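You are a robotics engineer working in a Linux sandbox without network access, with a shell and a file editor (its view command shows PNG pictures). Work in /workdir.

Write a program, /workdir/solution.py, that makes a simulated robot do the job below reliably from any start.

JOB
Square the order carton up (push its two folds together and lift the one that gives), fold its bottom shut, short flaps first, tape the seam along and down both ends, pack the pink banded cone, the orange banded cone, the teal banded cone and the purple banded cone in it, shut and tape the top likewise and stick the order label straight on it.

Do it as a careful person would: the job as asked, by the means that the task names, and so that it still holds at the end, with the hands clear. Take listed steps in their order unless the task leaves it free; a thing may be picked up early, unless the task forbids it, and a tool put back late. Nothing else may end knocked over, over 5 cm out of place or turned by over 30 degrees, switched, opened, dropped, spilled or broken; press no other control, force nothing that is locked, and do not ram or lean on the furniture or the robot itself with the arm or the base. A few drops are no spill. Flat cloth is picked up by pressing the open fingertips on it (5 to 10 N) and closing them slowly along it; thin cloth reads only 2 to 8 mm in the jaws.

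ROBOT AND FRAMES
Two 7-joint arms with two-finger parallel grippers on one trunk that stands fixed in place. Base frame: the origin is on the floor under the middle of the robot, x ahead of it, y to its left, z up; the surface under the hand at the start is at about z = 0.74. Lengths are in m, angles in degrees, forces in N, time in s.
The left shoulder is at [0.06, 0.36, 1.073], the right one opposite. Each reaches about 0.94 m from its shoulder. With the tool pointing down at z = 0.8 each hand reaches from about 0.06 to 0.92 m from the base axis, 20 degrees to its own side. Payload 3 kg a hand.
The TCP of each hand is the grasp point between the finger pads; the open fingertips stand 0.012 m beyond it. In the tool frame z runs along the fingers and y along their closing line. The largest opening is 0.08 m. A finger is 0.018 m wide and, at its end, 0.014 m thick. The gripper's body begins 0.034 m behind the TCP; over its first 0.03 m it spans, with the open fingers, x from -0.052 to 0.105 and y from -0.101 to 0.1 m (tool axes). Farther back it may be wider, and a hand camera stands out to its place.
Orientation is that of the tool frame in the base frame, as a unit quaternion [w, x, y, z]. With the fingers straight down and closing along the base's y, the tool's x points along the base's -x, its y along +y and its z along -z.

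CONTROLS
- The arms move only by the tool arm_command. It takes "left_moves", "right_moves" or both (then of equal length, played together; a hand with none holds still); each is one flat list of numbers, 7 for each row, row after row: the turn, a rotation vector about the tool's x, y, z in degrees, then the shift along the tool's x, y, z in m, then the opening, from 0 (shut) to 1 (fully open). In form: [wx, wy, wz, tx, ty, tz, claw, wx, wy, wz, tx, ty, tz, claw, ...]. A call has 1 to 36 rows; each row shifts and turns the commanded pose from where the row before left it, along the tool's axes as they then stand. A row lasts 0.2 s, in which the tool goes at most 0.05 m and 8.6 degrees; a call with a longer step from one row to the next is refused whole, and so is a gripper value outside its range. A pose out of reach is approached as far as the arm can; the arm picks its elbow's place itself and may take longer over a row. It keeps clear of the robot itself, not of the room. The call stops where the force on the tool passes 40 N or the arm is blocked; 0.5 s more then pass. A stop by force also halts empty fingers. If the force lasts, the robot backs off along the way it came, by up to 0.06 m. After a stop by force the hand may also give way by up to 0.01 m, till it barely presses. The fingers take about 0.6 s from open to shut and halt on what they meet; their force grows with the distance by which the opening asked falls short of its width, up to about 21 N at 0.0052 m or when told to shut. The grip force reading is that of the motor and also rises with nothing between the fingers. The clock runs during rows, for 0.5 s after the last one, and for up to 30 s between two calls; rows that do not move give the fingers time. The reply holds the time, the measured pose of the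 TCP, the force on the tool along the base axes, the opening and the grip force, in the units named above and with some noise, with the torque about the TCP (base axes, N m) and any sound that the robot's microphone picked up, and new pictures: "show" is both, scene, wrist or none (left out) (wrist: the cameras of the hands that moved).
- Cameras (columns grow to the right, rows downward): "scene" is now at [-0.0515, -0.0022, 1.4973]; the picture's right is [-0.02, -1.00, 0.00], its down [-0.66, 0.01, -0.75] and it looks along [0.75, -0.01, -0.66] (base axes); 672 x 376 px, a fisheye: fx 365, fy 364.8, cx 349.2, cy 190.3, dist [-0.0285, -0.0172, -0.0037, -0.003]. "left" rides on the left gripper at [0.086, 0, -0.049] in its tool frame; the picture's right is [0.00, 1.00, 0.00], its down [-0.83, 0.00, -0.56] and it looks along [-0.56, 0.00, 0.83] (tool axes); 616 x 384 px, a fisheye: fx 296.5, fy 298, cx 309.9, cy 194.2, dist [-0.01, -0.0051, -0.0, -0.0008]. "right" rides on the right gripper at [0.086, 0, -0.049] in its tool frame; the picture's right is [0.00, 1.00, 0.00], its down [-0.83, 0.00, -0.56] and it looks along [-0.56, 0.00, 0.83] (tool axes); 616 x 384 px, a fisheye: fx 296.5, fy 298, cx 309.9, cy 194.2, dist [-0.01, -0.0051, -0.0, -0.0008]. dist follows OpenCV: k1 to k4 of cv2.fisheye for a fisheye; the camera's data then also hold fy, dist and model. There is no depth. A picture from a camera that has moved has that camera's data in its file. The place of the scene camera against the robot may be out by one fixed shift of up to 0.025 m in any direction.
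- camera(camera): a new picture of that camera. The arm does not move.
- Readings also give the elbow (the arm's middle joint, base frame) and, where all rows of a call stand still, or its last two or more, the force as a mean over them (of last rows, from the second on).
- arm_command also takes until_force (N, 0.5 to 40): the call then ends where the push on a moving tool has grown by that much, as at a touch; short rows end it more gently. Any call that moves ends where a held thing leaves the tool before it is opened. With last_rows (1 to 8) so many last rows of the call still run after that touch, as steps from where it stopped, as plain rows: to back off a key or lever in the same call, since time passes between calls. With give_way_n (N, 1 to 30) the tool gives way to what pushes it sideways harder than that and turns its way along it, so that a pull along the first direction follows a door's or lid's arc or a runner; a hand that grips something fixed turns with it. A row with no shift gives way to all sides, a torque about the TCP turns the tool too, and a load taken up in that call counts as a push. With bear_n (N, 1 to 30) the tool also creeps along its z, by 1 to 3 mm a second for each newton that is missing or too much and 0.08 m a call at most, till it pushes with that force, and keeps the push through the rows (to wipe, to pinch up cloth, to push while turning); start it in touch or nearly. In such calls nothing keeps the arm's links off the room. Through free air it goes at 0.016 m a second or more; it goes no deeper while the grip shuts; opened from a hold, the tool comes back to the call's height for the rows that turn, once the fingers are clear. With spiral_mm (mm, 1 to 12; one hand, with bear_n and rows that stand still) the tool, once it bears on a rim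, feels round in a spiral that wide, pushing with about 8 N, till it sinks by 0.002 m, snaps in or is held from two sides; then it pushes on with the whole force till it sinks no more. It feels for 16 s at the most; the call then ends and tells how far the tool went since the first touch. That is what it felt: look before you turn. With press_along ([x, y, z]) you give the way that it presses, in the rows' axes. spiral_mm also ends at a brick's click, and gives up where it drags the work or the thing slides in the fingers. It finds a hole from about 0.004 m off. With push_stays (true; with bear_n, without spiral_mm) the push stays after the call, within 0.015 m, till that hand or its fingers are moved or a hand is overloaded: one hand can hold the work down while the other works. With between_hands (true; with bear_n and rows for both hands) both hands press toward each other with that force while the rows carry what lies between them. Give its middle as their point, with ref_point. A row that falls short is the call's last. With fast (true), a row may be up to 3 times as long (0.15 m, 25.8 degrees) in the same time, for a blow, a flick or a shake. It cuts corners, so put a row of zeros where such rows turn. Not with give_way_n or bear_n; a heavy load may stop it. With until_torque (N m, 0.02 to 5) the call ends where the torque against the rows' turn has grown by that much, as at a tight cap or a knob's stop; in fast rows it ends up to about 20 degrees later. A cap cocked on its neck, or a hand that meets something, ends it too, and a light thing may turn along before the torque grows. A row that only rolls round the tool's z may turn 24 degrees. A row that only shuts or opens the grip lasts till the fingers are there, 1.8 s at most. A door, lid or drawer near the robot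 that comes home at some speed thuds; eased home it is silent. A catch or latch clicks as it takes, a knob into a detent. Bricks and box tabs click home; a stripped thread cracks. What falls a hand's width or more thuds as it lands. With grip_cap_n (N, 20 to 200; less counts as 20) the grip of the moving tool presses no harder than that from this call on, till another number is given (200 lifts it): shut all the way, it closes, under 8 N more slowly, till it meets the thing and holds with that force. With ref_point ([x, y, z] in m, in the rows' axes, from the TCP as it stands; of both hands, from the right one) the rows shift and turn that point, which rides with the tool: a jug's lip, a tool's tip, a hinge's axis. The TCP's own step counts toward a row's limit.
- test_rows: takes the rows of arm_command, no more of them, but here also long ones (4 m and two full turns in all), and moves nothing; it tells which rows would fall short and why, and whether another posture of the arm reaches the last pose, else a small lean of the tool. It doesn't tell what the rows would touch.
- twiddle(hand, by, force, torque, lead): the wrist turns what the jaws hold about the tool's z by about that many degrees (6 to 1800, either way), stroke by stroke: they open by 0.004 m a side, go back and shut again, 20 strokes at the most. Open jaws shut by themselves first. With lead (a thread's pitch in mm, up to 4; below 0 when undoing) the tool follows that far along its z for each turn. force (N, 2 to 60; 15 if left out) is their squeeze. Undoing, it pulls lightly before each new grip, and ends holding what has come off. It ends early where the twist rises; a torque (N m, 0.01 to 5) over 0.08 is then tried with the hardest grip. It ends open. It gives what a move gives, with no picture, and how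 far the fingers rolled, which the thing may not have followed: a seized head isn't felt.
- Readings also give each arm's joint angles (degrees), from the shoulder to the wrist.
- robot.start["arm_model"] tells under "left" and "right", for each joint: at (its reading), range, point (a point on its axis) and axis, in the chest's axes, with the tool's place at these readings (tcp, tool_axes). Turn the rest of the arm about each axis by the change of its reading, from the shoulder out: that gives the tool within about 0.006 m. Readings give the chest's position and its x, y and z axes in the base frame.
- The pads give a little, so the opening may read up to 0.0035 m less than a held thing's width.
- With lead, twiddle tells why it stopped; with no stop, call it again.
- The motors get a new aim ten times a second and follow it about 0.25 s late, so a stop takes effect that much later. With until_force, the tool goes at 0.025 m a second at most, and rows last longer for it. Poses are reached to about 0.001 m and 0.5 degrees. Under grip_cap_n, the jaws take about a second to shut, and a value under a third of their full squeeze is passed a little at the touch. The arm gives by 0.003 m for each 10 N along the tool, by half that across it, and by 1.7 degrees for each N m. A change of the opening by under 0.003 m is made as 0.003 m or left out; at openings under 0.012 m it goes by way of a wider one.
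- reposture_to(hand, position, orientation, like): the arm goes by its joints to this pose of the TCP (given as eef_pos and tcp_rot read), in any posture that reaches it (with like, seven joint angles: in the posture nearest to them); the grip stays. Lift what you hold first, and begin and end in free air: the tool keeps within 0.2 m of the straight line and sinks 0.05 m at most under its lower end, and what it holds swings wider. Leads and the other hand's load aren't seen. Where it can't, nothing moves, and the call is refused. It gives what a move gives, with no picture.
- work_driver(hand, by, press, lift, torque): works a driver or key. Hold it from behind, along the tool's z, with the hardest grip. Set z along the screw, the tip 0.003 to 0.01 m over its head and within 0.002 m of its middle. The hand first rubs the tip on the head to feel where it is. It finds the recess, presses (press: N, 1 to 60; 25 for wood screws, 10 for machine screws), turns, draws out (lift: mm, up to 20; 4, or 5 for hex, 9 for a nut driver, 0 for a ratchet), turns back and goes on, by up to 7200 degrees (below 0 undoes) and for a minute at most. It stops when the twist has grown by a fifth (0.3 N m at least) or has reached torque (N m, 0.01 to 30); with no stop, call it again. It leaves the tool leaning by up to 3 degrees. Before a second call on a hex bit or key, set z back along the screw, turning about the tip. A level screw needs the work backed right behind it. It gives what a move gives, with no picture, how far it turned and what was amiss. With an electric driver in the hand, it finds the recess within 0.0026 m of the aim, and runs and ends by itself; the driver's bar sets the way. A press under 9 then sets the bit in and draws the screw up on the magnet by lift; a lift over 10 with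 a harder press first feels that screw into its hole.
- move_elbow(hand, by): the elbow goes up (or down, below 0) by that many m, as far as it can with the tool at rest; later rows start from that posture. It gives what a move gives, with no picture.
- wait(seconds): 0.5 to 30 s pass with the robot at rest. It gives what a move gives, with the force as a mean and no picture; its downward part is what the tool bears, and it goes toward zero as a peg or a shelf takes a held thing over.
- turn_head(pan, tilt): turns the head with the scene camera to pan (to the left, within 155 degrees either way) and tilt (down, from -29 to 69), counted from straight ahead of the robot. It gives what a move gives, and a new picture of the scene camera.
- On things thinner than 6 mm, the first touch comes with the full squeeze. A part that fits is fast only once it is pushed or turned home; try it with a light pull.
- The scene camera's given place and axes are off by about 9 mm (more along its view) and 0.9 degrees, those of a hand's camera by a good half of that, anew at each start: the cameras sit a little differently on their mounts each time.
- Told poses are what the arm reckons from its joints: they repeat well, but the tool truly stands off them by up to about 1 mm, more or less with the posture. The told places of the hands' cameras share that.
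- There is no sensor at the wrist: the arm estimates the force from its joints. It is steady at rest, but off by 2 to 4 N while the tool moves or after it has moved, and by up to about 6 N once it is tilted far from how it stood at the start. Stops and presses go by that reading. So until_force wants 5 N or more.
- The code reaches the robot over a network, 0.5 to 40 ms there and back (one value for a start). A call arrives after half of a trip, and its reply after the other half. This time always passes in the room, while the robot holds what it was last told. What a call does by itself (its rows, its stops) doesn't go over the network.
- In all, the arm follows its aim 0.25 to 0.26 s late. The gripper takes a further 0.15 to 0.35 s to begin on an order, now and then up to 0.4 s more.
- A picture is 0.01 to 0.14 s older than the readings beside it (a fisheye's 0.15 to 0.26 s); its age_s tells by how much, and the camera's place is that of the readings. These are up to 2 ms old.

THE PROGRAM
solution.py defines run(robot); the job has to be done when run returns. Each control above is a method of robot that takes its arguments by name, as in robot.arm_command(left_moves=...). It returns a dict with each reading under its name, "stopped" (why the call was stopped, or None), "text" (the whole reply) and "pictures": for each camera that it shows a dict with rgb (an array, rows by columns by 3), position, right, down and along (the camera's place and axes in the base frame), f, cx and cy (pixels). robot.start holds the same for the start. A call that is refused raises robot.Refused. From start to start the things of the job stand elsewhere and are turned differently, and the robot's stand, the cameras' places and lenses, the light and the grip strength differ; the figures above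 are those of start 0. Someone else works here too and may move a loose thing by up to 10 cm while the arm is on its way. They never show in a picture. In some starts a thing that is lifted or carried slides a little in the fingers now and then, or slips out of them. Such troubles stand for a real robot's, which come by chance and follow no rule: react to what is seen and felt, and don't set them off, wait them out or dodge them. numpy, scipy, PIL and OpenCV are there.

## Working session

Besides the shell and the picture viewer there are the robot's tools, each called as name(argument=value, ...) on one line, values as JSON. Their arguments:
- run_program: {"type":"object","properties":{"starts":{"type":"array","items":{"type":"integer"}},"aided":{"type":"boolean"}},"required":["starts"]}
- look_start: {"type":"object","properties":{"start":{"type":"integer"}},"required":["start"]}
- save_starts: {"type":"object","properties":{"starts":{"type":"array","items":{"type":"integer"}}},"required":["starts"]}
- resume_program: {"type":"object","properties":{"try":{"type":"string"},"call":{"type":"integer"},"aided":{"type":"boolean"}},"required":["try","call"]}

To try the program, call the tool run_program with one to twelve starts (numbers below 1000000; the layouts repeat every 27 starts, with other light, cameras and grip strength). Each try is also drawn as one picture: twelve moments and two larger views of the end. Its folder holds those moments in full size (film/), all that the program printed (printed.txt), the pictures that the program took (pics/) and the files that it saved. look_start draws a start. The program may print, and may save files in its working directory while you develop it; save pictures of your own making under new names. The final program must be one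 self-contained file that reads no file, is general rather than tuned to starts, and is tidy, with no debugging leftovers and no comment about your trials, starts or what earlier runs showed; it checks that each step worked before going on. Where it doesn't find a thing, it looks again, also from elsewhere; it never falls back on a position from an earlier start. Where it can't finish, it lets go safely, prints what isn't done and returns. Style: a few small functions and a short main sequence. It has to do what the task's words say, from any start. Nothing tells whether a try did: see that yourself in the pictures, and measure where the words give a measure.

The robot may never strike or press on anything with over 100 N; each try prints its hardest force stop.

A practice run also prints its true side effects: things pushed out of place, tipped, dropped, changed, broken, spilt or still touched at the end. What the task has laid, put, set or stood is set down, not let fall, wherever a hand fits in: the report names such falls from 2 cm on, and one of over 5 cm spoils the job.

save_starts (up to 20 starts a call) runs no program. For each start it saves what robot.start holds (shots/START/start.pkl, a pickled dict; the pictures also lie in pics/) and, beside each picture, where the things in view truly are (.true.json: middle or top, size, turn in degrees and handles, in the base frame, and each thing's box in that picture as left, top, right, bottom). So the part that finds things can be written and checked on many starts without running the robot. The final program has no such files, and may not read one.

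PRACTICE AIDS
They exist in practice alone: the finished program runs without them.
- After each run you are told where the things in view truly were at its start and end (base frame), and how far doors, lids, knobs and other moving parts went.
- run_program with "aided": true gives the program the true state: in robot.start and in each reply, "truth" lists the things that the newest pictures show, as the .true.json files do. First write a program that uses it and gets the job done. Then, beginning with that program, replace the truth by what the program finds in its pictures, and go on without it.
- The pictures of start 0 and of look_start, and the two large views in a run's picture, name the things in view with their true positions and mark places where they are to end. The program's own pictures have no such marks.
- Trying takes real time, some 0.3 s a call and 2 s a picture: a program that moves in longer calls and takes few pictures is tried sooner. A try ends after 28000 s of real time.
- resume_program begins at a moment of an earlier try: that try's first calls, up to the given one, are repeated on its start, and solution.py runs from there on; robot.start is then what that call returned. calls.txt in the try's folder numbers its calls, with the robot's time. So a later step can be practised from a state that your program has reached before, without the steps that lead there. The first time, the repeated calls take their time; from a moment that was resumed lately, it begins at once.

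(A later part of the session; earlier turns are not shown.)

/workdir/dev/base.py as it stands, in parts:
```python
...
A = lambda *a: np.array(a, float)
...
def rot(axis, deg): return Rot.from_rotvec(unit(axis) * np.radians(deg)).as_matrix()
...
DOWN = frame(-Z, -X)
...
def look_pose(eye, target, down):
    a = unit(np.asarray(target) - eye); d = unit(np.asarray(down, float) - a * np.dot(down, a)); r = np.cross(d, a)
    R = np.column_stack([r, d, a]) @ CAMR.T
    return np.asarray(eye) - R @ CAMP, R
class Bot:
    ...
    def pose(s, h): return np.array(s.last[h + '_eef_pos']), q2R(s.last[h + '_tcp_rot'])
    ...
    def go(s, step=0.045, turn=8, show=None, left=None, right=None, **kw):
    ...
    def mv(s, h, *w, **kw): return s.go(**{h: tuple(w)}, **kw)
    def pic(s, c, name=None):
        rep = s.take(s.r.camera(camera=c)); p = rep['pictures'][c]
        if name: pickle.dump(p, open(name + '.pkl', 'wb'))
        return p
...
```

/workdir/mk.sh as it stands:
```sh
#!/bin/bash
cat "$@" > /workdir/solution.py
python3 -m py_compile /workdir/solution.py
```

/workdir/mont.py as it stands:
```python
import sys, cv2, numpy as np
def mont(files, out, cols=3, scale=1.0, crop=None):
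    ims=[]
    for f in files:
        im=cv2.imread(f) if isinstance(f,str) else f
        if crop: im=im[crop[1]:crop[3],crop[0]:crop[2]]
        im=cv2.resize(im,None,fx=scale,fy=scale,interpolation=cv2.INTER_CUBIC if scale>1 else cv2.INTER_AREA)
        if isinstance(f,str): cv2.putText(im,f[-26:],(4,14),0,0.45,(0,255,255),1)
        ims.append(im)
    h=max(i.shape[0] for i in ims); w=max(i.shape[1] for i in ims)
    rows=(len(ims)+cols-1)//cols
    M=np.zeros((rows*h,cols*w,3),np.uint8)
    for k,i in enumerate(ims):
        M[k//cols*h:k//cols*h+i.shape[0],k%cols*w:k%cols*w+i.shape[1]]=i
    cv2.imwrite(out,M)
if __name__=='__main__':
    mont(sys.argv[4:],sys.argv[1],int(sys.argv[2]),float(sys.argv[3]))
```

run_program(starts=[0], aided=true)

```text
start 0: the program ran to its end; ended at 17 s after 11 calls; force stops 0; side effects: none; picture: runs/003_start0/film.png
truly, at the start (base frame, m): pink banded cone middle [0.464, -0.086, 0.787], turned -110.0 degrees; order carton inside top [0.523, 0.246, 0.818], turned -102.0 degrees; orange banded cone middle [0.514, -0.206, 0.787], turned 45.0 degrees; teal banded cone middle [0.559, -0.075, 0.787], turned 72.0 degrees; purple banded cone middle [0.384, -0.12, 0.787], turned 94.0 degrees; order label middle [0.684, -0.153, 0.815], turned -90.0 degrees; label feeder middle [0.71, -0.153, 0.777], turned -90.0 degrees; order carton left bottom flap middle [0.49, 0.284, 0.748], turned to 0.0 degrees (shut 90.0, open 0.0); order carton left wall middle [0.583, 0.264, 0.748], turned to 2.0 degrees (shut 90.0, open 0.0); red tape gun middle [0.549, 0.434, 0.769], turned 1.0 degrees; order carton front bottom flap middle [0.48, 0.255, 0.742], turned to 0.0 degrees (shut 90.0, open 0.0); order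 carton left top flap middle [0.676, 0.244, 0.748], turned to 0.0 degrees (shut 90.0, open 0.0); order carton front top flap middle [0.673, 0.214, 0.742], turned to 0.0 degrees (shut 90.0, open 0.0); order carton back wall middle [0.545, 0.088, 0.751], turned to 178.0 degrees (shut 90.0, open 0.0); order carton back bottom flap middle [0.449, 0.109, 0.751], turned to 0.0 degrees (shut 90.0, open 0.0); order carton right bottom flap middle [0.446, 0.079, 0.744], turned to -0.0 degrees (shut 90.0, open 0.0)
truly, at the end (base frame, m): pink banded cone middle [0.464, -0.086, 0.787], turned -110.0 degrees; order carton inside top [0.523, 0.246, 0.818], turned -102.0 degrees; orange banded cone middle [0.514, -0.206, 0.787], turned 45.0 degrees; teal banded cone middle [0.559, -0.075, 0.787], turned 72.0 degrees; purple banded cone middle [0.384, -0.12, 0.787], turned 94.0 degrees; order label middle [0.684, -0.153, 0.815], turned -90.0 degrees; order carton back wall middle [0.545, 0.088, 0.751], turned to 178.0 degrees (shut 90.0, open 0.0); order carton back top flap middle [0.642, 0.067, 0.751], turned to 0.0 degrees (shut 90.0, open 0.0); order carton left wall middle [0.583, 0.264, 0.748], turned to 2.0 degrees (shut 90.0, open 0.0); order carton front top flap middle [0.673, 0.214, 0.742], turned to 0.0 degrees (shut 90.0, open 0.0); order carton right wall middle [0.539, 0.058, 0.744], turned to 2.0 degrees (shut 90.0, open 0.0); order carton left top flap middle [0.676, 0.244, 0.748], turned to 0.0 degrees (shut 90.0, open 0.0); order carton back bottom flap middle [0.449, 0.109, 0.751], turned to 0.0 degrees (shut 90.0, open 0.0); order carton front bottom flap middle [0.48, 0.255, 0.742], turned to 0.0 degrees (shut 90.0, open 0.0); order carton left bottom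 flap middle [0.49, 0.284, 0.748], turned to 0.0 degrees (shut 90.0, open 0.0); order carton right bottom flap middle [0.446, 0.079, 0.744], turned to -0.0 degrees (shut 90.0, open 0.0)
truly, parts that move: order carton left bottom flap turns from 90 (shut) to 0 (open) degrees: 0 at the start, 0 to 0 on the way, 0 at the end; order carton left wall turns from 90 (shut) to 0 (open) degrees: 2 at the start, 2 to 2 on the way, 2 at the end; order carton front bottom flap turns from 90 (shut) to 0 (open) degrees: 0 at the start, 0 to 0 on the way, 0 at the end; order carton left top flap turns from 90 (shut) to 0 (open) degrees: 0 at the start, 0 to 0 on the way, 0 at the end; order carton front top flap turns from 90 (shut) to 0 (open) degrees: 0 at the start, 0 to 0 on the way, 0 at the end; order carton back wall turns from 90 (shut) to 0 (open) degrees: 178 at the start, 178 to 178 on the way, 178 at the end; order carton back bottom flap turns from 90 (shut) to 0 (open) degrees: 0 at the start, 0 to 0 on the way, 0 at the end; order carton right bottom flap turns from 90 (shut) to 0 (open) degrees: -0 at the start, -0 to -0 on the way, -0 at the end
, 'size': [0.12, 0.118, 0.075], 'yaw': -90.0, 'tilt': 0, 'foot_top_z': [0.74, 0.815]}
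   T {'name': 'order carton left bottom flap', 'centre': [0.49, 0.284, 0.748], 'handles': [[0.456, 0.267, 0.749]], 'axis': [-0.21, -0.98, 0.03], 'pivot': [0.528, 0.276, 0.748], 'now': 0.0}
   T {'name': 'order carton left wall', 'centre': [0.583, 0.264, 0.748], 'axis': [-0.98, 0.21, 0.0], 'pivot': [0.567, 0.191, 0.749], 'now': 2.0}
   T {'name': 'red tape gun', 'centre': [0.549, 0.434, 0.769], 'size': [0.307, 0.125, 0.058], 'yaw': 1.0, 'tilt': 0, 'foot_top_z': [0.74, 0.798], 'handles': [[0.456, 0.416, 0.769]]}
   T {'name': 'order carton front bottom flap', 'centre': [0.48, 0.255, 0.742], 'handles': [[0.458, 0.295, 0.742]], 'axis': [0.21, 0.98, 0.0], 'pivot': [0.518, 0.247, 0.742], 'now': 0.0}
   T {'name': 'order carton left top flap', 'centre': [0.676, 0.244, 0.748], 'handles': [[0.705, 0.238, 0.748]], 'axis': [0.21, 0.98, -0.03], 'pivot': [0.639, 0.252, 0.748], 'now': 0.0}
   T {'name': 'order carton front top flap', 'centre': [0.673, 0.214, 0.742], 'handles': [[0.703, 0.208, 0.742]], 'axis': [-0.21, -0.98, 0.0], 'pivot': [0.636, 0.222, 0.742], 'now': 0.0}
   T {'name': 'order carton back wall', 'centre': [0.545, 0.088, 0.751], 'axis': [-0.98, 0.21, 0.0], 'pivot': [0.523, -0.015, 0.749], 'now': 178.0}
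   T {'name': 'order carton back bottom flap', 'centre': [0.449, 0.109, 0.751], 'handles': [[0.412, 0.082, 0.751]], 'axis': [-0.21, -0.98, 0.0], 'pivot': [0.486, 0.101, 0.751], 'now': 0.0}
   T {'name': 'order carton right bottom flap', 'centre': [0.446, 0.079, 0.744], 'handles': [[0.422, 0.108, 0.744]], 'axis': [0.21, 0.98, -0.03], 'pivot': [0.484, 0.071, 0.744], 'now': -0.0}
   T {'name': 'order carton right wall', 'centre': [0.539, 0.058, 0.744], 'axis': [-0.98, 0.21, 0.0], 'pivot': [0.555, 0.132, 0.743], 'now': 2.0}
   T {'name': 'order carton back top flap', 'centre': [0.642, 0.067, 0.751], 'handles': [[0.671, 0.061, 0.751]], 'axis': [0.21, 0.98, 0.0], 'pivot': [0.605, 0.075, 0.751], 'now': 0.0}
   T {'name': 'order carton right top flap', 'centre': [0.632, 0.039, 0.744], 'handles': [[0.661, 0.032, 0.744]], 'axis': [-0.21, -0.98, 0.03], 'pivot': [0.595, 0.047, 0.744], 'now': -0.0}
   T {'name': 'leaflet', 'centre': [0.956, 0.132, 0.873], 'size': [0.42, 0.193, 0.265], 'yaw': -105.0, 'tilt': 0, 'foot_top_z': [0.74, 1.005]}
   T {'name': 'order carton', 'centre': [0.577, 0.235, 0.742], 'size': [0.21, 0.121, 0.004], 'yaw': -102.0, 'tilt': 0, 'foot_top_z': [0.74, 0.743]}
```

```bash
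cd /workdir; ls -R runs/003_start0; cat runs/003_start0/calls.txt; cut -c1-400 runs/003_start0/printed.txt | head -70; python3 mont.py v/a.png 2 1.5 runs/003_start0/pics/*left.png
```

```text
runs/003_start0:
calls.txt
film
film.png
pics
printed.txt
solution.py

runs/003_start0/film:
00_0s.png
01_6s.png
02_6s.png
03_10s.png
04_10s.png
05_12s.png
06_12s.png
07_14s.png
08_14s.png
09_17s.png
10_17s.png
11_17s.png

runs/003_start0/pics:
000_left.json
000_left.png
000_right.json
000_right.png
000_scene.json
000_scene.png
005_left.json
005_left.png
006_left.json
006_left.png
008_left.json
008_left.png
009_left.json
009_left.png
009_scene.json
009_scene.png
010_left.json
010_left.png
010_scene.json
010_scene.png
011_left.json
011_left.png
011_scene.json
011_scene.png
012_left.json
012_left.png
012_scene.json
012_scene.png
1 1.5 s arm_command
2 1.6 s test_rows
3 1.6 s test_rows
4 1.6 s test_rows
5 4.1 s arm_command
6 5.9 s arm_command
7 7.1 s arm_command
8 9.7 s arm_command
9 11.6 s arm_command
10 13.7 s arm_command
11 16.6 s arm_command
dict_keys(['stopped', 'text', 'clock', 'left_eef_pos', 'left_tcp_rot', 'left_force', 'left_torque', 'left_opening', 'left_finger_force', 'left_joint angles', 'left_elbow', 'right_eef_pos', 'right_tcp_rot', 'right_force', 'right_torque', 'right_opening', 'right_finger_force', 'right_joint angles', 'right_elbow', 'chest position', 'chest axes', 'head pan, tilt', 'truth', 'pictures', 'arm_model'])
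[{'name': 'pink banded cone', 'centre': [0.464, -0.086, 0.787], 'size': [0.046, 0.044, 0.095], 'yaw': -110.0, 'tilt': 0, 'foot_top_z': [0.74, 0.835]}, {'name': 'order carton inside', 'top': [0.523, 0.246, 0.818], 'size': [0.198, 0.138], 'yaw': -102.0}, {'name': 'orange banded cone', 'centre': [0.514, -0.206, 0.787], 'size': [0.046, 0.044, 0.095], 'yaw': 45.0, 'tilt': 0, 'foot_top_z': [0.74, 0.835]
[1.5] r p[ 0.4494 -0.3498  1.0993] e[-0.6  0.2 -0.7] a0.3 F[0.  1.6 0.6] o0.0801 g0.0 q[2.2, -29.4, -0.7, 143.7, -0.3, 65.5, 1.8]  
[0.679  0.13   0.9505] [[-0.1206  0.      0.9927]
 [ 0.     -1.      0.    ]
 [ 0.9927  0.      0.1206]]
every row is in reach
[0.8219 0.2    0.9128] [[-0.1569  0.      0.9876]
 [ 0.     -1.      0.    ]
 [ 0.9876  0.      0.1569]]
every row is in reach
[0.82   0.04   0.9113] [[-0.1334  0.      0.9911]
 [ 0.     -1.      0.    ]
 [ 0.9911  0.      0.1334]]
every row is in reach
[4.1] l p[0.698  0.1309 1.0699] e[-0.3681  0.9     0.8869] a0.3 F[-1.9 -0.8  1.8] o0.0801 g0.1 q[10.7, 13.1, 10.8, 108.8, -17.6, 37.6, 33.0]  
[5.9] l p[0.798  0.188  1.0348] e[ 0.166  -2.     -0.1832] a0.2 F[-2.1 -0.5  0.5] o0.0801 g0.1 q[6.0, 29.6, 9.4, 89.0, -14.1, 42.0, 21.9]  
[7.1] l p[0.7975 0.0708 1.0348] e[-0.334   0.8    -0.1832] a0.2 F[-1.5 -1.3  0.5] o0.0801 g0.0 q[16.5, 37.3, 8.6, 75.8, -17.5, 49.0, 31.9]  
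clock: 7.1
left_eef_pos: [0.7975, 0.0708, 1.0348]
left_tcp_rot: [0.181, 0.001, 0.984, 0.001]
left_force: [-1.5, -1.3, 0.5]
left_torque: [-0.05, -0.2, -0.12]
left_opening: 0.0801
left_finger_force: 0.0
left_joint angles: [16.5, 37.3, 8.6, 75.8, -17.5, 49.0, 31.9]
left_elbow: [0.302, 0.2749, 1.275]
right_eef_pos: [0.45, -0.3498, 1.1001]
right_tcp_rot: [0.0, 0.001, 1.0, 0.0]
right_force: [-1.9, 1.3, -1.3]
right_torque: [-0.15, -0.37, -0.14]
right_opening: 0.0801
right_finger_force: 0.0
right_joint angles: [2.2, -29.2, -0.6, 143.4, -0.4, 65.8, 1.8]
right_elbow: [-0.0221, -0.3641, 1.389]
left joints allow a turn about the tool's z of: [250.0, -110.0]
chest position: [-0.0, 0.0003, 1.073]
chest axes: [[1.0, 0.0, 0.0001], [0.0, 1.0, -0.0003], [-0.0001, 0.0003, 1.0]]
head pan, tilt: [-1.1, 41.3]
[9.7] l p[0.5957 0.4289 0.9616] e[-0.987  -1.1    -1.1227] a0.4 F[-2.   0.4 -0.8] o0.0801 g0.0 q[-10.1, 24.9, 4.5, 98.4, -4.6, 88.5, -3.9]  
[11.6] l p[0.6887 0.4305 0.8634] e[ 0.2942  0.5    -0.2641] a0.4 F[-2.4 -0.4 -0.5] o0.0801 g0.0 q[-8.1, 49.6, 3.9, 71.9, -5.4, 89.9, -3.4]  
[13.7] l p[0.5295 0.4287 0.8723] e[ 1.3461 -1.3    -1.2234] a0.2 F[-1.7  0.3 -2.7] o0.0801 g0.0 q[-12.4, 22.0, 5.6, 117.9, -5.8, 71.2, -3.0]  
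[16.6] l p[0.5925 0.1517 1.0113] e[-1.0422  1.7     0.188 ] a0.3 F[-2.3  0.5 -2.1] o0.0801 g0.1 q[4.9, 29.1, 16.0, 86.1, 4.1, 97.7, 20.6]  
   T {'name': 'pink banded cone', 'centre': [0.464, -0.086, 0.787], 'size': [0.046, 0.044, 0.095], 'yaw': -110.0, 'tilt': 0, 'foot_top_z': [0.74, 0.835]}
   T {'name': 'order carton inside', 'top': [0.523, 0.246, 0.818], 'size': [0.198, 0.138], 'yaw': -102.0}
   T {'name': 'orange banded cone', 'centre': [0.514, -0.206, 0.787], 'size': [0.046, 0.044, 0.095], 'yaw': 45.0, 'tilt': 0, 'foot_top_z': [0.74, 0.835]}
   T {'name': 'teal banded cone', 'centre': [0.559, -0.075, 0.787], 'size': [0.046, 0.044, 0.095], 'yaw': 72.0, 'tilt': 0, 'foot_top_z': [0.74, 0.835]}
   T {'name': 'purple banded cone', 'centre': [0.384, -0.12, 0.787], 'size': [0.046, 0.044, 0.095], 'yaw': 94.0, 'tilt': 0, 'foot_top_z': [0.74, 0.835]}
   T {'name': 'order label', 'centre': [0.684, -0.153, 0.815], 'size': [0.076, 0.114, 0.0], 'yaw': -90.0, 'tilt': 0, 'foot_top_z': [0.814, 0.816]}
   T {'name': 'label feeder', 'centre': [0.71, -0.153, 0.777], 'size': [0.12, 0.118, 0.075], 'yaw': -90.0, 'tilt': 0, 'foot_top_z': [0.74, 0.815]}
   T {'name': 'order carton left bottom flap', 'centre': [0.49, 0.284, 0.748], 'handles': [[0.456, 0.267, 0.749]], 'axis': [-0.21, -0.98, 0.03], 'pivot': [0.528, 0.276, 0.748], 'now': 0.0}
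   T {'name': 'order carton left wall', 'centre': [0.583, 0.264, 0.748], 'axis': [-0.98, 0.21, 0.0], 'pivot': [0.567, 0.191, 0.749], 'now': 2.0}
   T {'name': 'red tape gun', 'centre': [0.549, 0.434, 0.769], 'size': [0.307, 0.125, 0.058], 'yaw': 1.0, 'tilt': 0, 'foot_top_z': [0.74, 0.798], 'handles': [[0.456, 0.416, 0.769]]}
   T {'name': 'order carton front bottom flap', 'centre': [0.48, 0.255, 0.742], 'handles': [[0.458, 0.295, 0.742]], 'axis': [0.21, 0.98, 0.0], 'pivot': [0.518, 0.247, 0.742], 'now': 0.0}
   T {'name': 'order carton left top flap', 'centre': [0.676, 0.244, 0.748], 'handles': [[0.705, 0.238, 0.748]], 'axis': [0.21, 0.98, -0.03], 'pivot': [0.639, 0.252, 0.748], 'now': 0.0}
   T {'name': 'order carton front top flap', 'centre': [0.673, 0.214, 0.742], 'handles': [[0.703, 0.208, 0.742]], 'axis': [-0.21, -0.98, 0.0], 'pivot': [0.636, 0.222, 0.742], 'now': 0.0}
   T {'name': 'order carton back wall', 'centre': [0.545, 0.088, 0.751], 'axis': [-0.98, 0.21, 0.0], 'pivot': [0.523, -0.015, 0.749], 'now': 178.0}
   T {'name': 'order carton back bottom flap', 'centre': [0.449, 0.109, 0.751], 'handles': [[0.412, 0.082, 0.751]], 'axis': [-0.21, -0.98, 0.0], 'pivot': [0.486, 0.101, 0.751], 'now': 0.0}
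   T {'name': 'order carton right bottom flap', 'centre': [0.446, 0.079, 0.744], 'handles': [[0.422, 0.108, 0.744]], 'axis': [0.21, 0.98, -0.03], 'pivot': [0.484, 0.071, 0.744], 'now': -0.0}
   T {'name': 'order carton right wall', 'centre': [0.539, 0.058, 0.744], 'axis': [-0.98, 0.21, 0.0], 'pivot': [0.555, 0.132, 0.743], 'now': 2.0}
   T {'name': 'order carton back top flap', 'centre': [0.642, 0.067, 0.751], 'handles': [[0.671, 0.061, 0.751]], 'axis': [0.21, 0.98, 0.0], 'pivot': [0.605, 0.075, 0.751], 'now': 0.0}
   T {'name': 'order carton right top flap', 'centre': [0.632, 0.039, 0.744], 'handles': [[0.661, 0.032, 0.744]], 'axis': [-0.21, -0.98, 0.03], 'pivot': [0.595, 0.047, 0.744], 'now': -0.0}
   T {'name': 'leaflet', 'centre': [0.956, 0.132, 0.873], 'size': [0.42, 0.193, 0.265], 'yaw': -105.0, 'tilt': 0, 'foot_top_z': [0.74, 1.005]}
   T {'name': 'order carton', 'centre': [0.577, 0.235, 0.742], 'size': [0.21, 0.121, 0.004], 'yaw': -102.0, 'tilt': 0, 'foot_top_z': [0.74, 0.743]}
```

View /workdir/runs/003_start0/film.png

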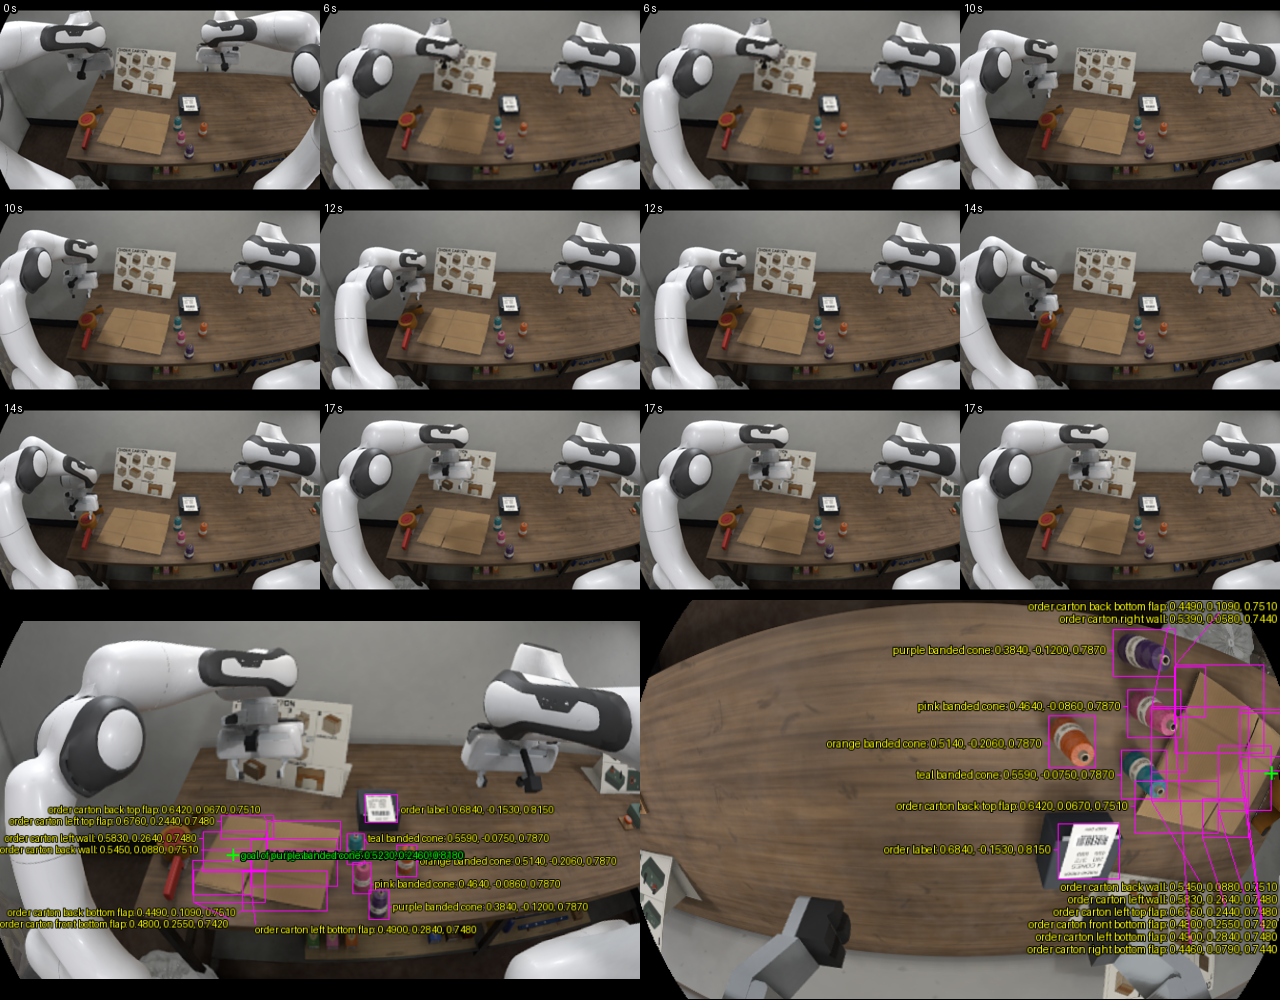

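View /workdir/v/a.png

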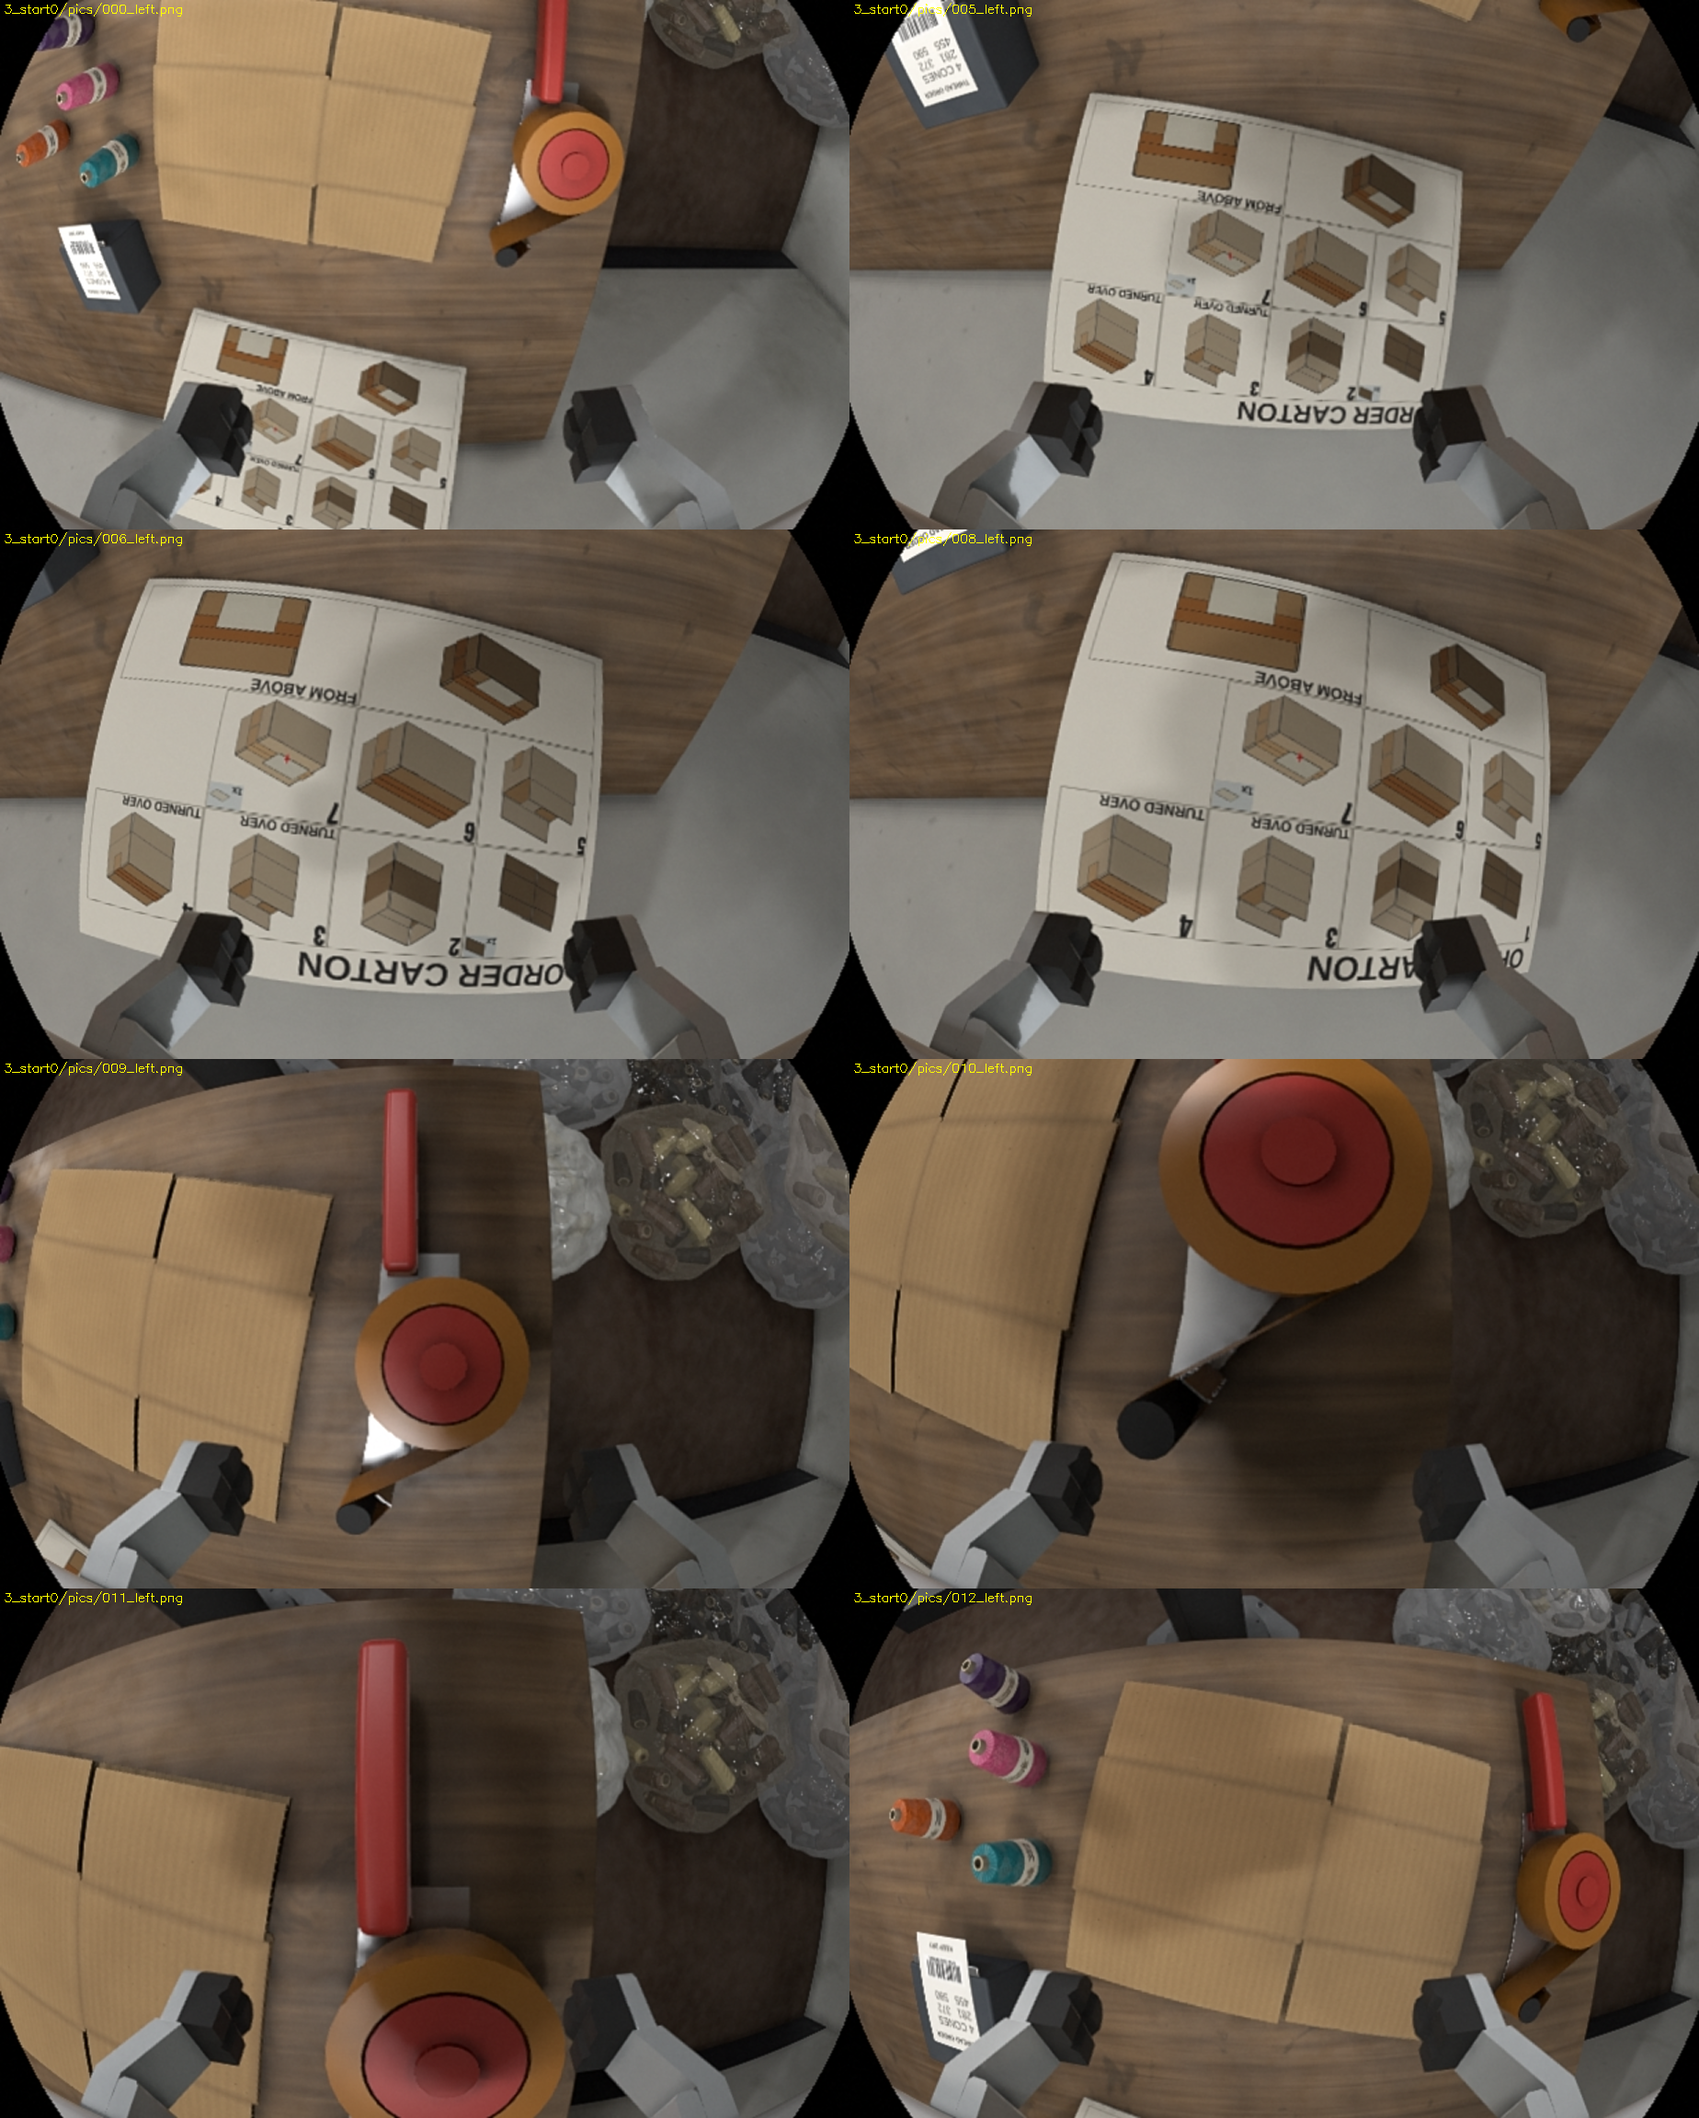

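```bash
cd /workdir; python3 -c "
import cv2
im=cv2.imread('runs/003_start0/pics/006_left.png')[20:350,50:450][::-1,::-1]
cv2.imwrite('v/a.png',cv2.resize(im,None,fx=4,fy=4,interpolation=cv2.INTER_CUBIC))
"
cat > dev/e1.py <<'E'
def run(robot):
    b = Bot(robot)
    b.go(right=(A(.45,-.35,1.1),DOWN))
    for eye,tg,d in [((.685,.395,.92),(.685,.40,.77),X),((.69,.30,.90),(.68,.40,.77),Y),((.66,.27,.86),(.66,.40,.77),Y+Z),((.77,.46,.90),(.68,.41,.77),-Y),((.68,.53,.88),(.68,.41,.77),-Y),((.5,.25,.88),(.52,.42,.77),Y+Z)]:
        p,R=look_pose(A(*eye),A(*tg),d)
        b.mv('left',b.pose('left')[0]*A(1,1,0)+A(0,0,.98))
        b.mv('left',A(p[0],p[1],.98),R)
        r=b.mv('left',p,R,show='wrist')
    b.mv('left',b.pose('left')[0]*A(1,1,0)+A(0,0,1.05))
    b.mv('left',A(.55,.35,1.1),DOWN)
    for eye,tg,d in [((.66,-.153,.98),(.68,-.153,.81),X),((.56,-.153,.96),(.67,-.153,.81),X),((.66,-.30,.90),(.66,-.153,.81),Y+Z)]:
        p,R=look_pose(A(*eye),A(*tg),d)
        b.mv('right',b.pose('right')[0]*A(1,1,0)+A(0,0,1.0))
        b.mv('right',A(p[0],p[1],1.0),R)
        r=b.mv('right',p,R,show='wrist')
    # the left hand seen by the right camera
    b.mv('right',A(.55,-.3,1.1),DOWN)
    b.mv('left',A(.62,.1,1.05),DOWN)
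    p,R=look_pose(A(.62,-.2,1.08),A(.62,.1,1.12),Z)
    r=b.mv('right',p,R,show='both')
    r=b.mv('left',None,rot(Z,90)@DOWN); b.pic('right');b.pic('scene')
    r=b.mv('left',None,rot(Z,90)@DOWN,0); b.mv('left',None,None); b.pic('right');b.pic('left')
E
./mk.sh dev/base.py dev/e1.py
```

```text
(no output)
```

View /workdir/v/a.png

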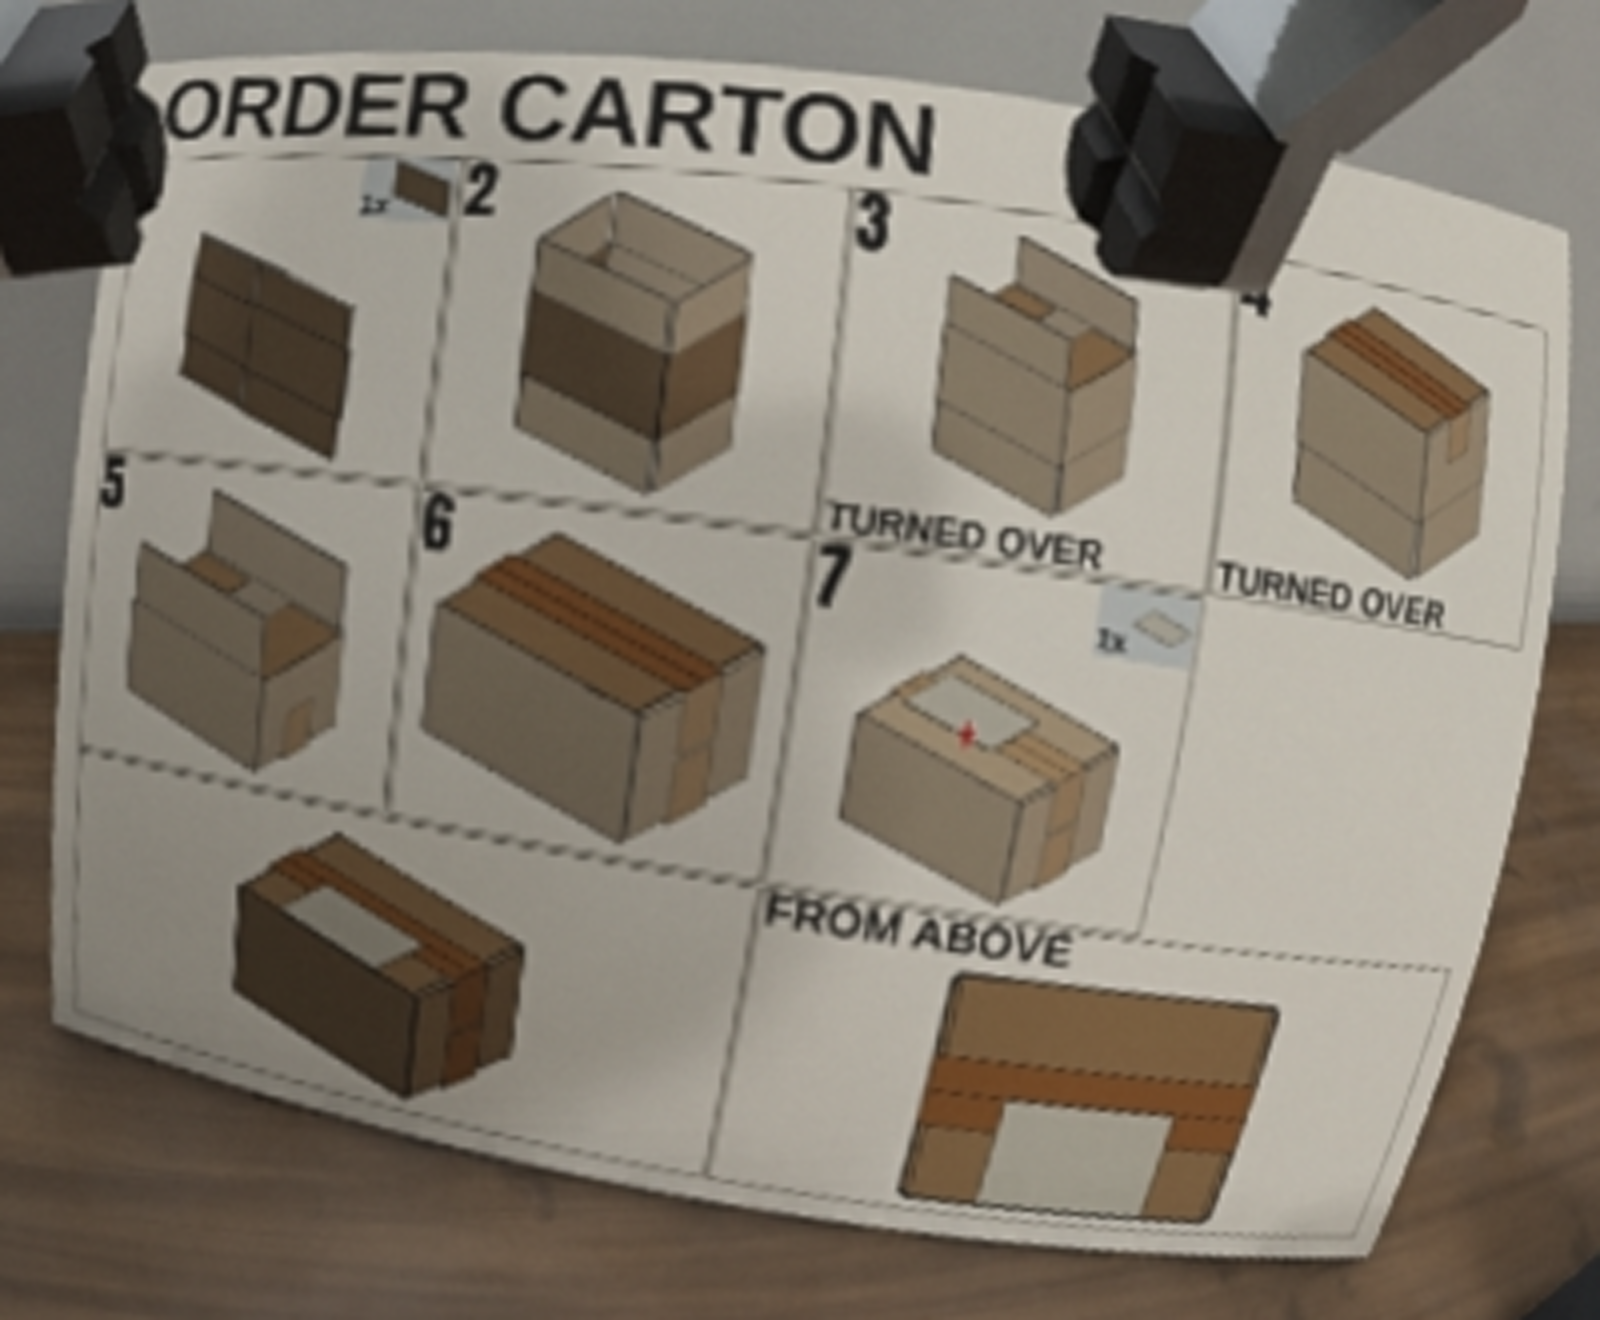

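run_program(starts=[0], aided=true)

```text
start 0: the program ran to its end; ended at 58 s after 40 calls; force stops 0; side effects: none; picture: runs/004_start0/film.png
truly, at the start (base frame, m): pink banded cone middle [0.464, -0.086, 0.787], turned -110.0 degrees; order carton inside top [0.523, 0.246, 0.818], turned -102.0 degrees; orange banded cone middle [0.514, -0.206, 0.787], turned 45.0 degrees; teal banded cone middle [0.559, -0.075, 0.787], turned 72.0 degrees; purple banded cone middle [0.384, -0.12, 0.787], turned 94.0 degrees; order label middle [0.684, -0.153, 0.815], turned -90.0 degrees; label feeder middle [0.71, -0.153, 0.777], turned -90.0 degrees; order carton left bottom flap middle [0.49, 0.284, 0.748], turned to 0.0 degrees (shut 90.0, open 0.0); order carton left wall middle [0.583, 0.264, 0.748], turned to 2.0 degrees (shut 90.0, open 0.0); red tape gun middle [0.549, 0.434, 0.769], turned 1.0 degrees; order carton front bottom flap middle [0.48, 0.255, 0.742], turned to 0.0 degrees (shut 90.0, open 0.0); order carton left top flap middle [0.676, 0.244, 0.748], turned to 0.0 degrees (shut 90.0, open 0.0); order carton front top flap middle [0.673, 0.214, 0.742], turned to 0.0 degrees (shut 90.0, open 0.0); order carton back wall middle [0.545, 0.088, 0.751], turned to 178.0 degrees (shut 90.0, open 0.0); order carton back bottom flap middle [0.449, 0.109, 0.751], turned to 0.0 degrees (shut 90.0, open 0.0); order carton right bottom flap middle [0.446, 0.079, 0.744], turned to -0.0 degrees (shut 90.0, open 0.0)
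truly, at the end (base frame, m): pink banded cone middle [0.464, -0.086, 0.787], turned -110.0 degrees; order carton inside top [0.523, 0.246, 0.818], turned -102.0 degrees; orange banded cone middle [0.514, -0.206, 0.787], turned 45.0 degrees; teal banded cone middle [0.559, -0.075, 0.787], turned 72.0 degrees; purple banded cone middle [0.384, -0.12, 0.787], turned 94.0 degrees; order label middle [0.684, -0.153, 0.815], turned -90.0 degrees; order carton back top flap middle [0.642, 0.067, 0.751], turned to 0.0 degrees (shut 90.0, open 0.0); order carton back wall middle [0.545, 0.088, 0.751], turned to 178.0 degrees (shut 90.0, open 0.0); order carton front top flap middle [0.673, 0.214, 0.742], turned to 0.0 degrees (shut 90.0, open 0.0); order carton left top flap middle [0.676, 0.244, 0.748], turned to 0.0 degrees (shut 90.0, open 0.0); order carton back bottom flap middle [0.449, 0.109, 0.751], turned to 0.0 degrees (shut 90.0, open 0.0); order carton left wall middle [0.583, 0.264, 0.748], turned to 2.0 degrees (shut 90.0, open 0.0); label feeder middle [0.71, -0.153, 0.777], turned -90.0 degrees; order carton front bottom flap middle [0.48, 0.255, 0.742], turned to 0.0 degrees (shut 90.0, open 0.0); order carton left bottom flap middle [0.49, 0.284, 0.748], turned to 0.0 degrees (shut 90.0, open 0.0); leaflet middle [0.956, 0.132, 0.873], turned -105.0 degrees
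truly, parts that move: order carton left bottom flap turns from 90 (shut) to 0 (open) degrees: 0 at the start, 0 to 0 on the way, 0 at the end; order carton left wall turns from 90 (shut) to 0 (open) degrees: 2 at the start, 2 to 2 on the way, 2 at the end; order carton front bottom flap turns from 90 (shut) to 0 (open) degrees: 0 at the start, 0 to 0 on the way, 0 at the end; order carton left top flap turns from 90 (shut) to 0 (open) degrees: 0 at the start, 0 to 0 on the way, 0 at the end; order carton front top flap turns from 90 (shut) to 0 (open) degrees: 0 at the start, 0 to 0 on the way, 0 at the end; order carton back wall turns from 90 (shut) to 0 (open) degrees: 178 at the start, 178 to 178 on the way, 178 at the end; order carton back bottom flap turns from 90 (shut) to 0 (open) degrees: 0 at the start, 0 to 0 on the way, 0 at the end; order carton right bottom flap turns from 90 (shut) to 0 (open) degrees: -0 at the start, -0 to -0 on the way, -0 at the end
 p[0.5079 0.3483 0.8694] e[0.0753 0.3089 0.955 ] a0.4 F[-2.3 -1.9  0.3] o0.0801 g0.0 q[100.1, 77.3, -81.9, 142.6, 72.4, 57.0, 52.1]  
[28.0] l p[0.5059 0.3484 1.0501] e[-2.   0.1  0.1] a0.4 F[-2.5 -1.4 -0.5] o0.0801 g0.1 q[103.5, 75.5, -108.1, 138.4, 51.4, 73.1, 52.1]  
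[30.9] l p[0.5509 0.3494 1.1004] e[ 0.9 -0.6  0.4] a0.3 F[-3.5 -0.4 -1.2] o0.0801 g0.1 q[100.4, 38.4, -111.7, 124.2, 36.6, 75.5, -27.3]  
[32.8] r p[ 0.451  -0.3495  1.0005] e[-0.1  0.4  0.5] a0.0 F[ 0.7  1.  -1.5] o0.0801 g0.1 q[2.1, -21.8, -0.6, 152.8, -0.3, 48.9, 1.8]  
[35.4] r p[ 0.7129 -0.1529  0.9986] e[-0.7297  0.1    -1.4   ] a0.3 F[-1.1  2.1 -2.5] o0.0801 g0.0 q[12.3, 55.3, 6.6, 41.8, 2.8, 109.4, 17.6]  
[36.5] r p[ 0.7136 -0.1535  0.8975] e[-0.0297 -0.5     0.6916] a0.2 F[-2.7  2.7 -0.8] o0.0801 g0.1 q[12.2, 57.2, 6.1, 53.1, 2.3, 96.4, 16.4]  
[37.6] r p[ 0.7131 -0.1529  1.0004] e[-0.5  0.6  0.4] a0.3 F[-1.   2.9 -0.5] o0.0801 g0.1 q[12.5, 55.2, 6.3, 41.7, 2.6, 109.5, 17.7]  
[39.1] r p[ 0.6476 -0.1529  0.999 ] e[-0.0778  0.1    -1.    ] a0.4 F[ 0.9  2.5 -1.3] o0.0801 g0.0 q[14.4, 16.0, 5.5, 108.8, -2.5, 53.6, 21.3]  
[40.0] r p[ 0.6478 -0.1533  0.9155] e[ 0.1222 -0.3     1.4305] a0.4 F[-1.2  1.8  1.5] o0.0801 g0.1 q[14.8, 22.9, 4.9, 112.2, -4.2, 43.2, 22.1]  
[40.9] r p[ 0.6478 -0.1538  0.9989] e[ 0.  -0.5 -1.1] a0.1 F[-0.6  1.3 -1.6] o0.0801 g0.0 q[14.5, 15.9, 5.4, 109.0, -3.0, 53.3, 21.2]  
[43.8] r p[ 0.6596 -0.2012  1.0003] e[-0.4    0.256  0.3  ] a0.2 F[ 1.1  1.2 -2.8] o0.0801 g0.1 q[-8.5, 15.8, 19.3, 111.9, 24.4, 51.3, -95.3]  
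[44.9] r p[ 0.6601 -0.2019  0.8912] e[ 0.1    -0.444   0.4782] a0.4 F[ 0.2  1.8 -0.9] o0.0801 g0.1 q[-7.7, 26.3, 19.4, 114.5, 25.3, 39.0, -99.7]  
[47.9] r p[ 0.5496 -0.2998  1.1004] e[-0.4  0.2  0.4] a0.6 F[ 2.3  2.8 -2.7] o0.0801 g0.1 q[-3.9, -10.9, 10.5, 126.3, 1.8, 64.1, 6.0]  
[49.6] l p[0.6184 0.0998 1.0497] e[-1.6 -0.2 -0.3] a0.3 F[-3.7 -0.1  0.8] o0.0801 g0.0 q[90.1, 45.1, -83.1, 101.9, 46.0, 76.9, -3.4]  
[52.9] r p[ 0.6194 -0.1181  1.1357] e[-0.6    -0.4536  0.792 ] a0.5 F[ 2.6  0.6 -2.8] o0.0801 g0.1 q[10.9, 5.4, -2.5, 114.4, 70.2, 70.8, -114.2]  
[55.9] l p[0.6191 0.0995 1.0504] e[ 0.  -0.1  0.3] a0.2 F[-2.5  0.6  1.4] o0.0801 g0.0 q[90.6, 57.5, -91.3, 100.6, 57.7, 85.4, 81.0]  
[57.3] l p[0.6191 0.0995 1.0506] e[0.  0.  0.2] a0.6 F[-1.8  0.8  0.1] o0.0 g14.4 q[90.6, 57.2, -91.2, 100.8, 57.9, 85.3, 80.4]  
[58.0] l p[0.6191 0.0995 1.0505] e[ 0.   0.  -0.1] a0.0 F[-1.8  0.9  0.2] o0.0 g14.2 q[90.6, 57.2, -91.2, 100.8, 57.9, 85.3, 80.4]
```

```bash
cd /workdir; ls runs/004_start0/pics/*.png; python3 mont.py v/a.png 2 1.4 $(ls runs/004_start0/pics/*left.png | sed -n '2,7p');  python3 mont.py v/b.png 2 1.4 $(ls runs/004_start0/pics/*right.png | sed -n '2,8p')
```

```text
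runs/004_start0/pics/000_left.png
runs/004_start0/pics/000_right.png
runs/004_start0/pics/000_scene.png
runs/004_start0/pics/005_left.png
runs/004_start0/pics/009_left.png
runs/004_start0/pics/012_left.png
runs/004_start0/pics/016_left.png
runs/004_start0/pics/019_left.png
runs/004_start0/pics/023_left.png
runs/004_start0/pics/030_right.png
runs/004_start0/pics/033_right.png
runs/004_start0/pics/037_right.png
runs/004_start0/pics/041_right.png
runs/004_start0/pics/041_scene.png
runs/004_start0/pics/043_right.png
runs/004_start0/pics/044_scene.png
runs/004_start0/pics/047_right.png
runs/004_start0/pics/048_left.png
```

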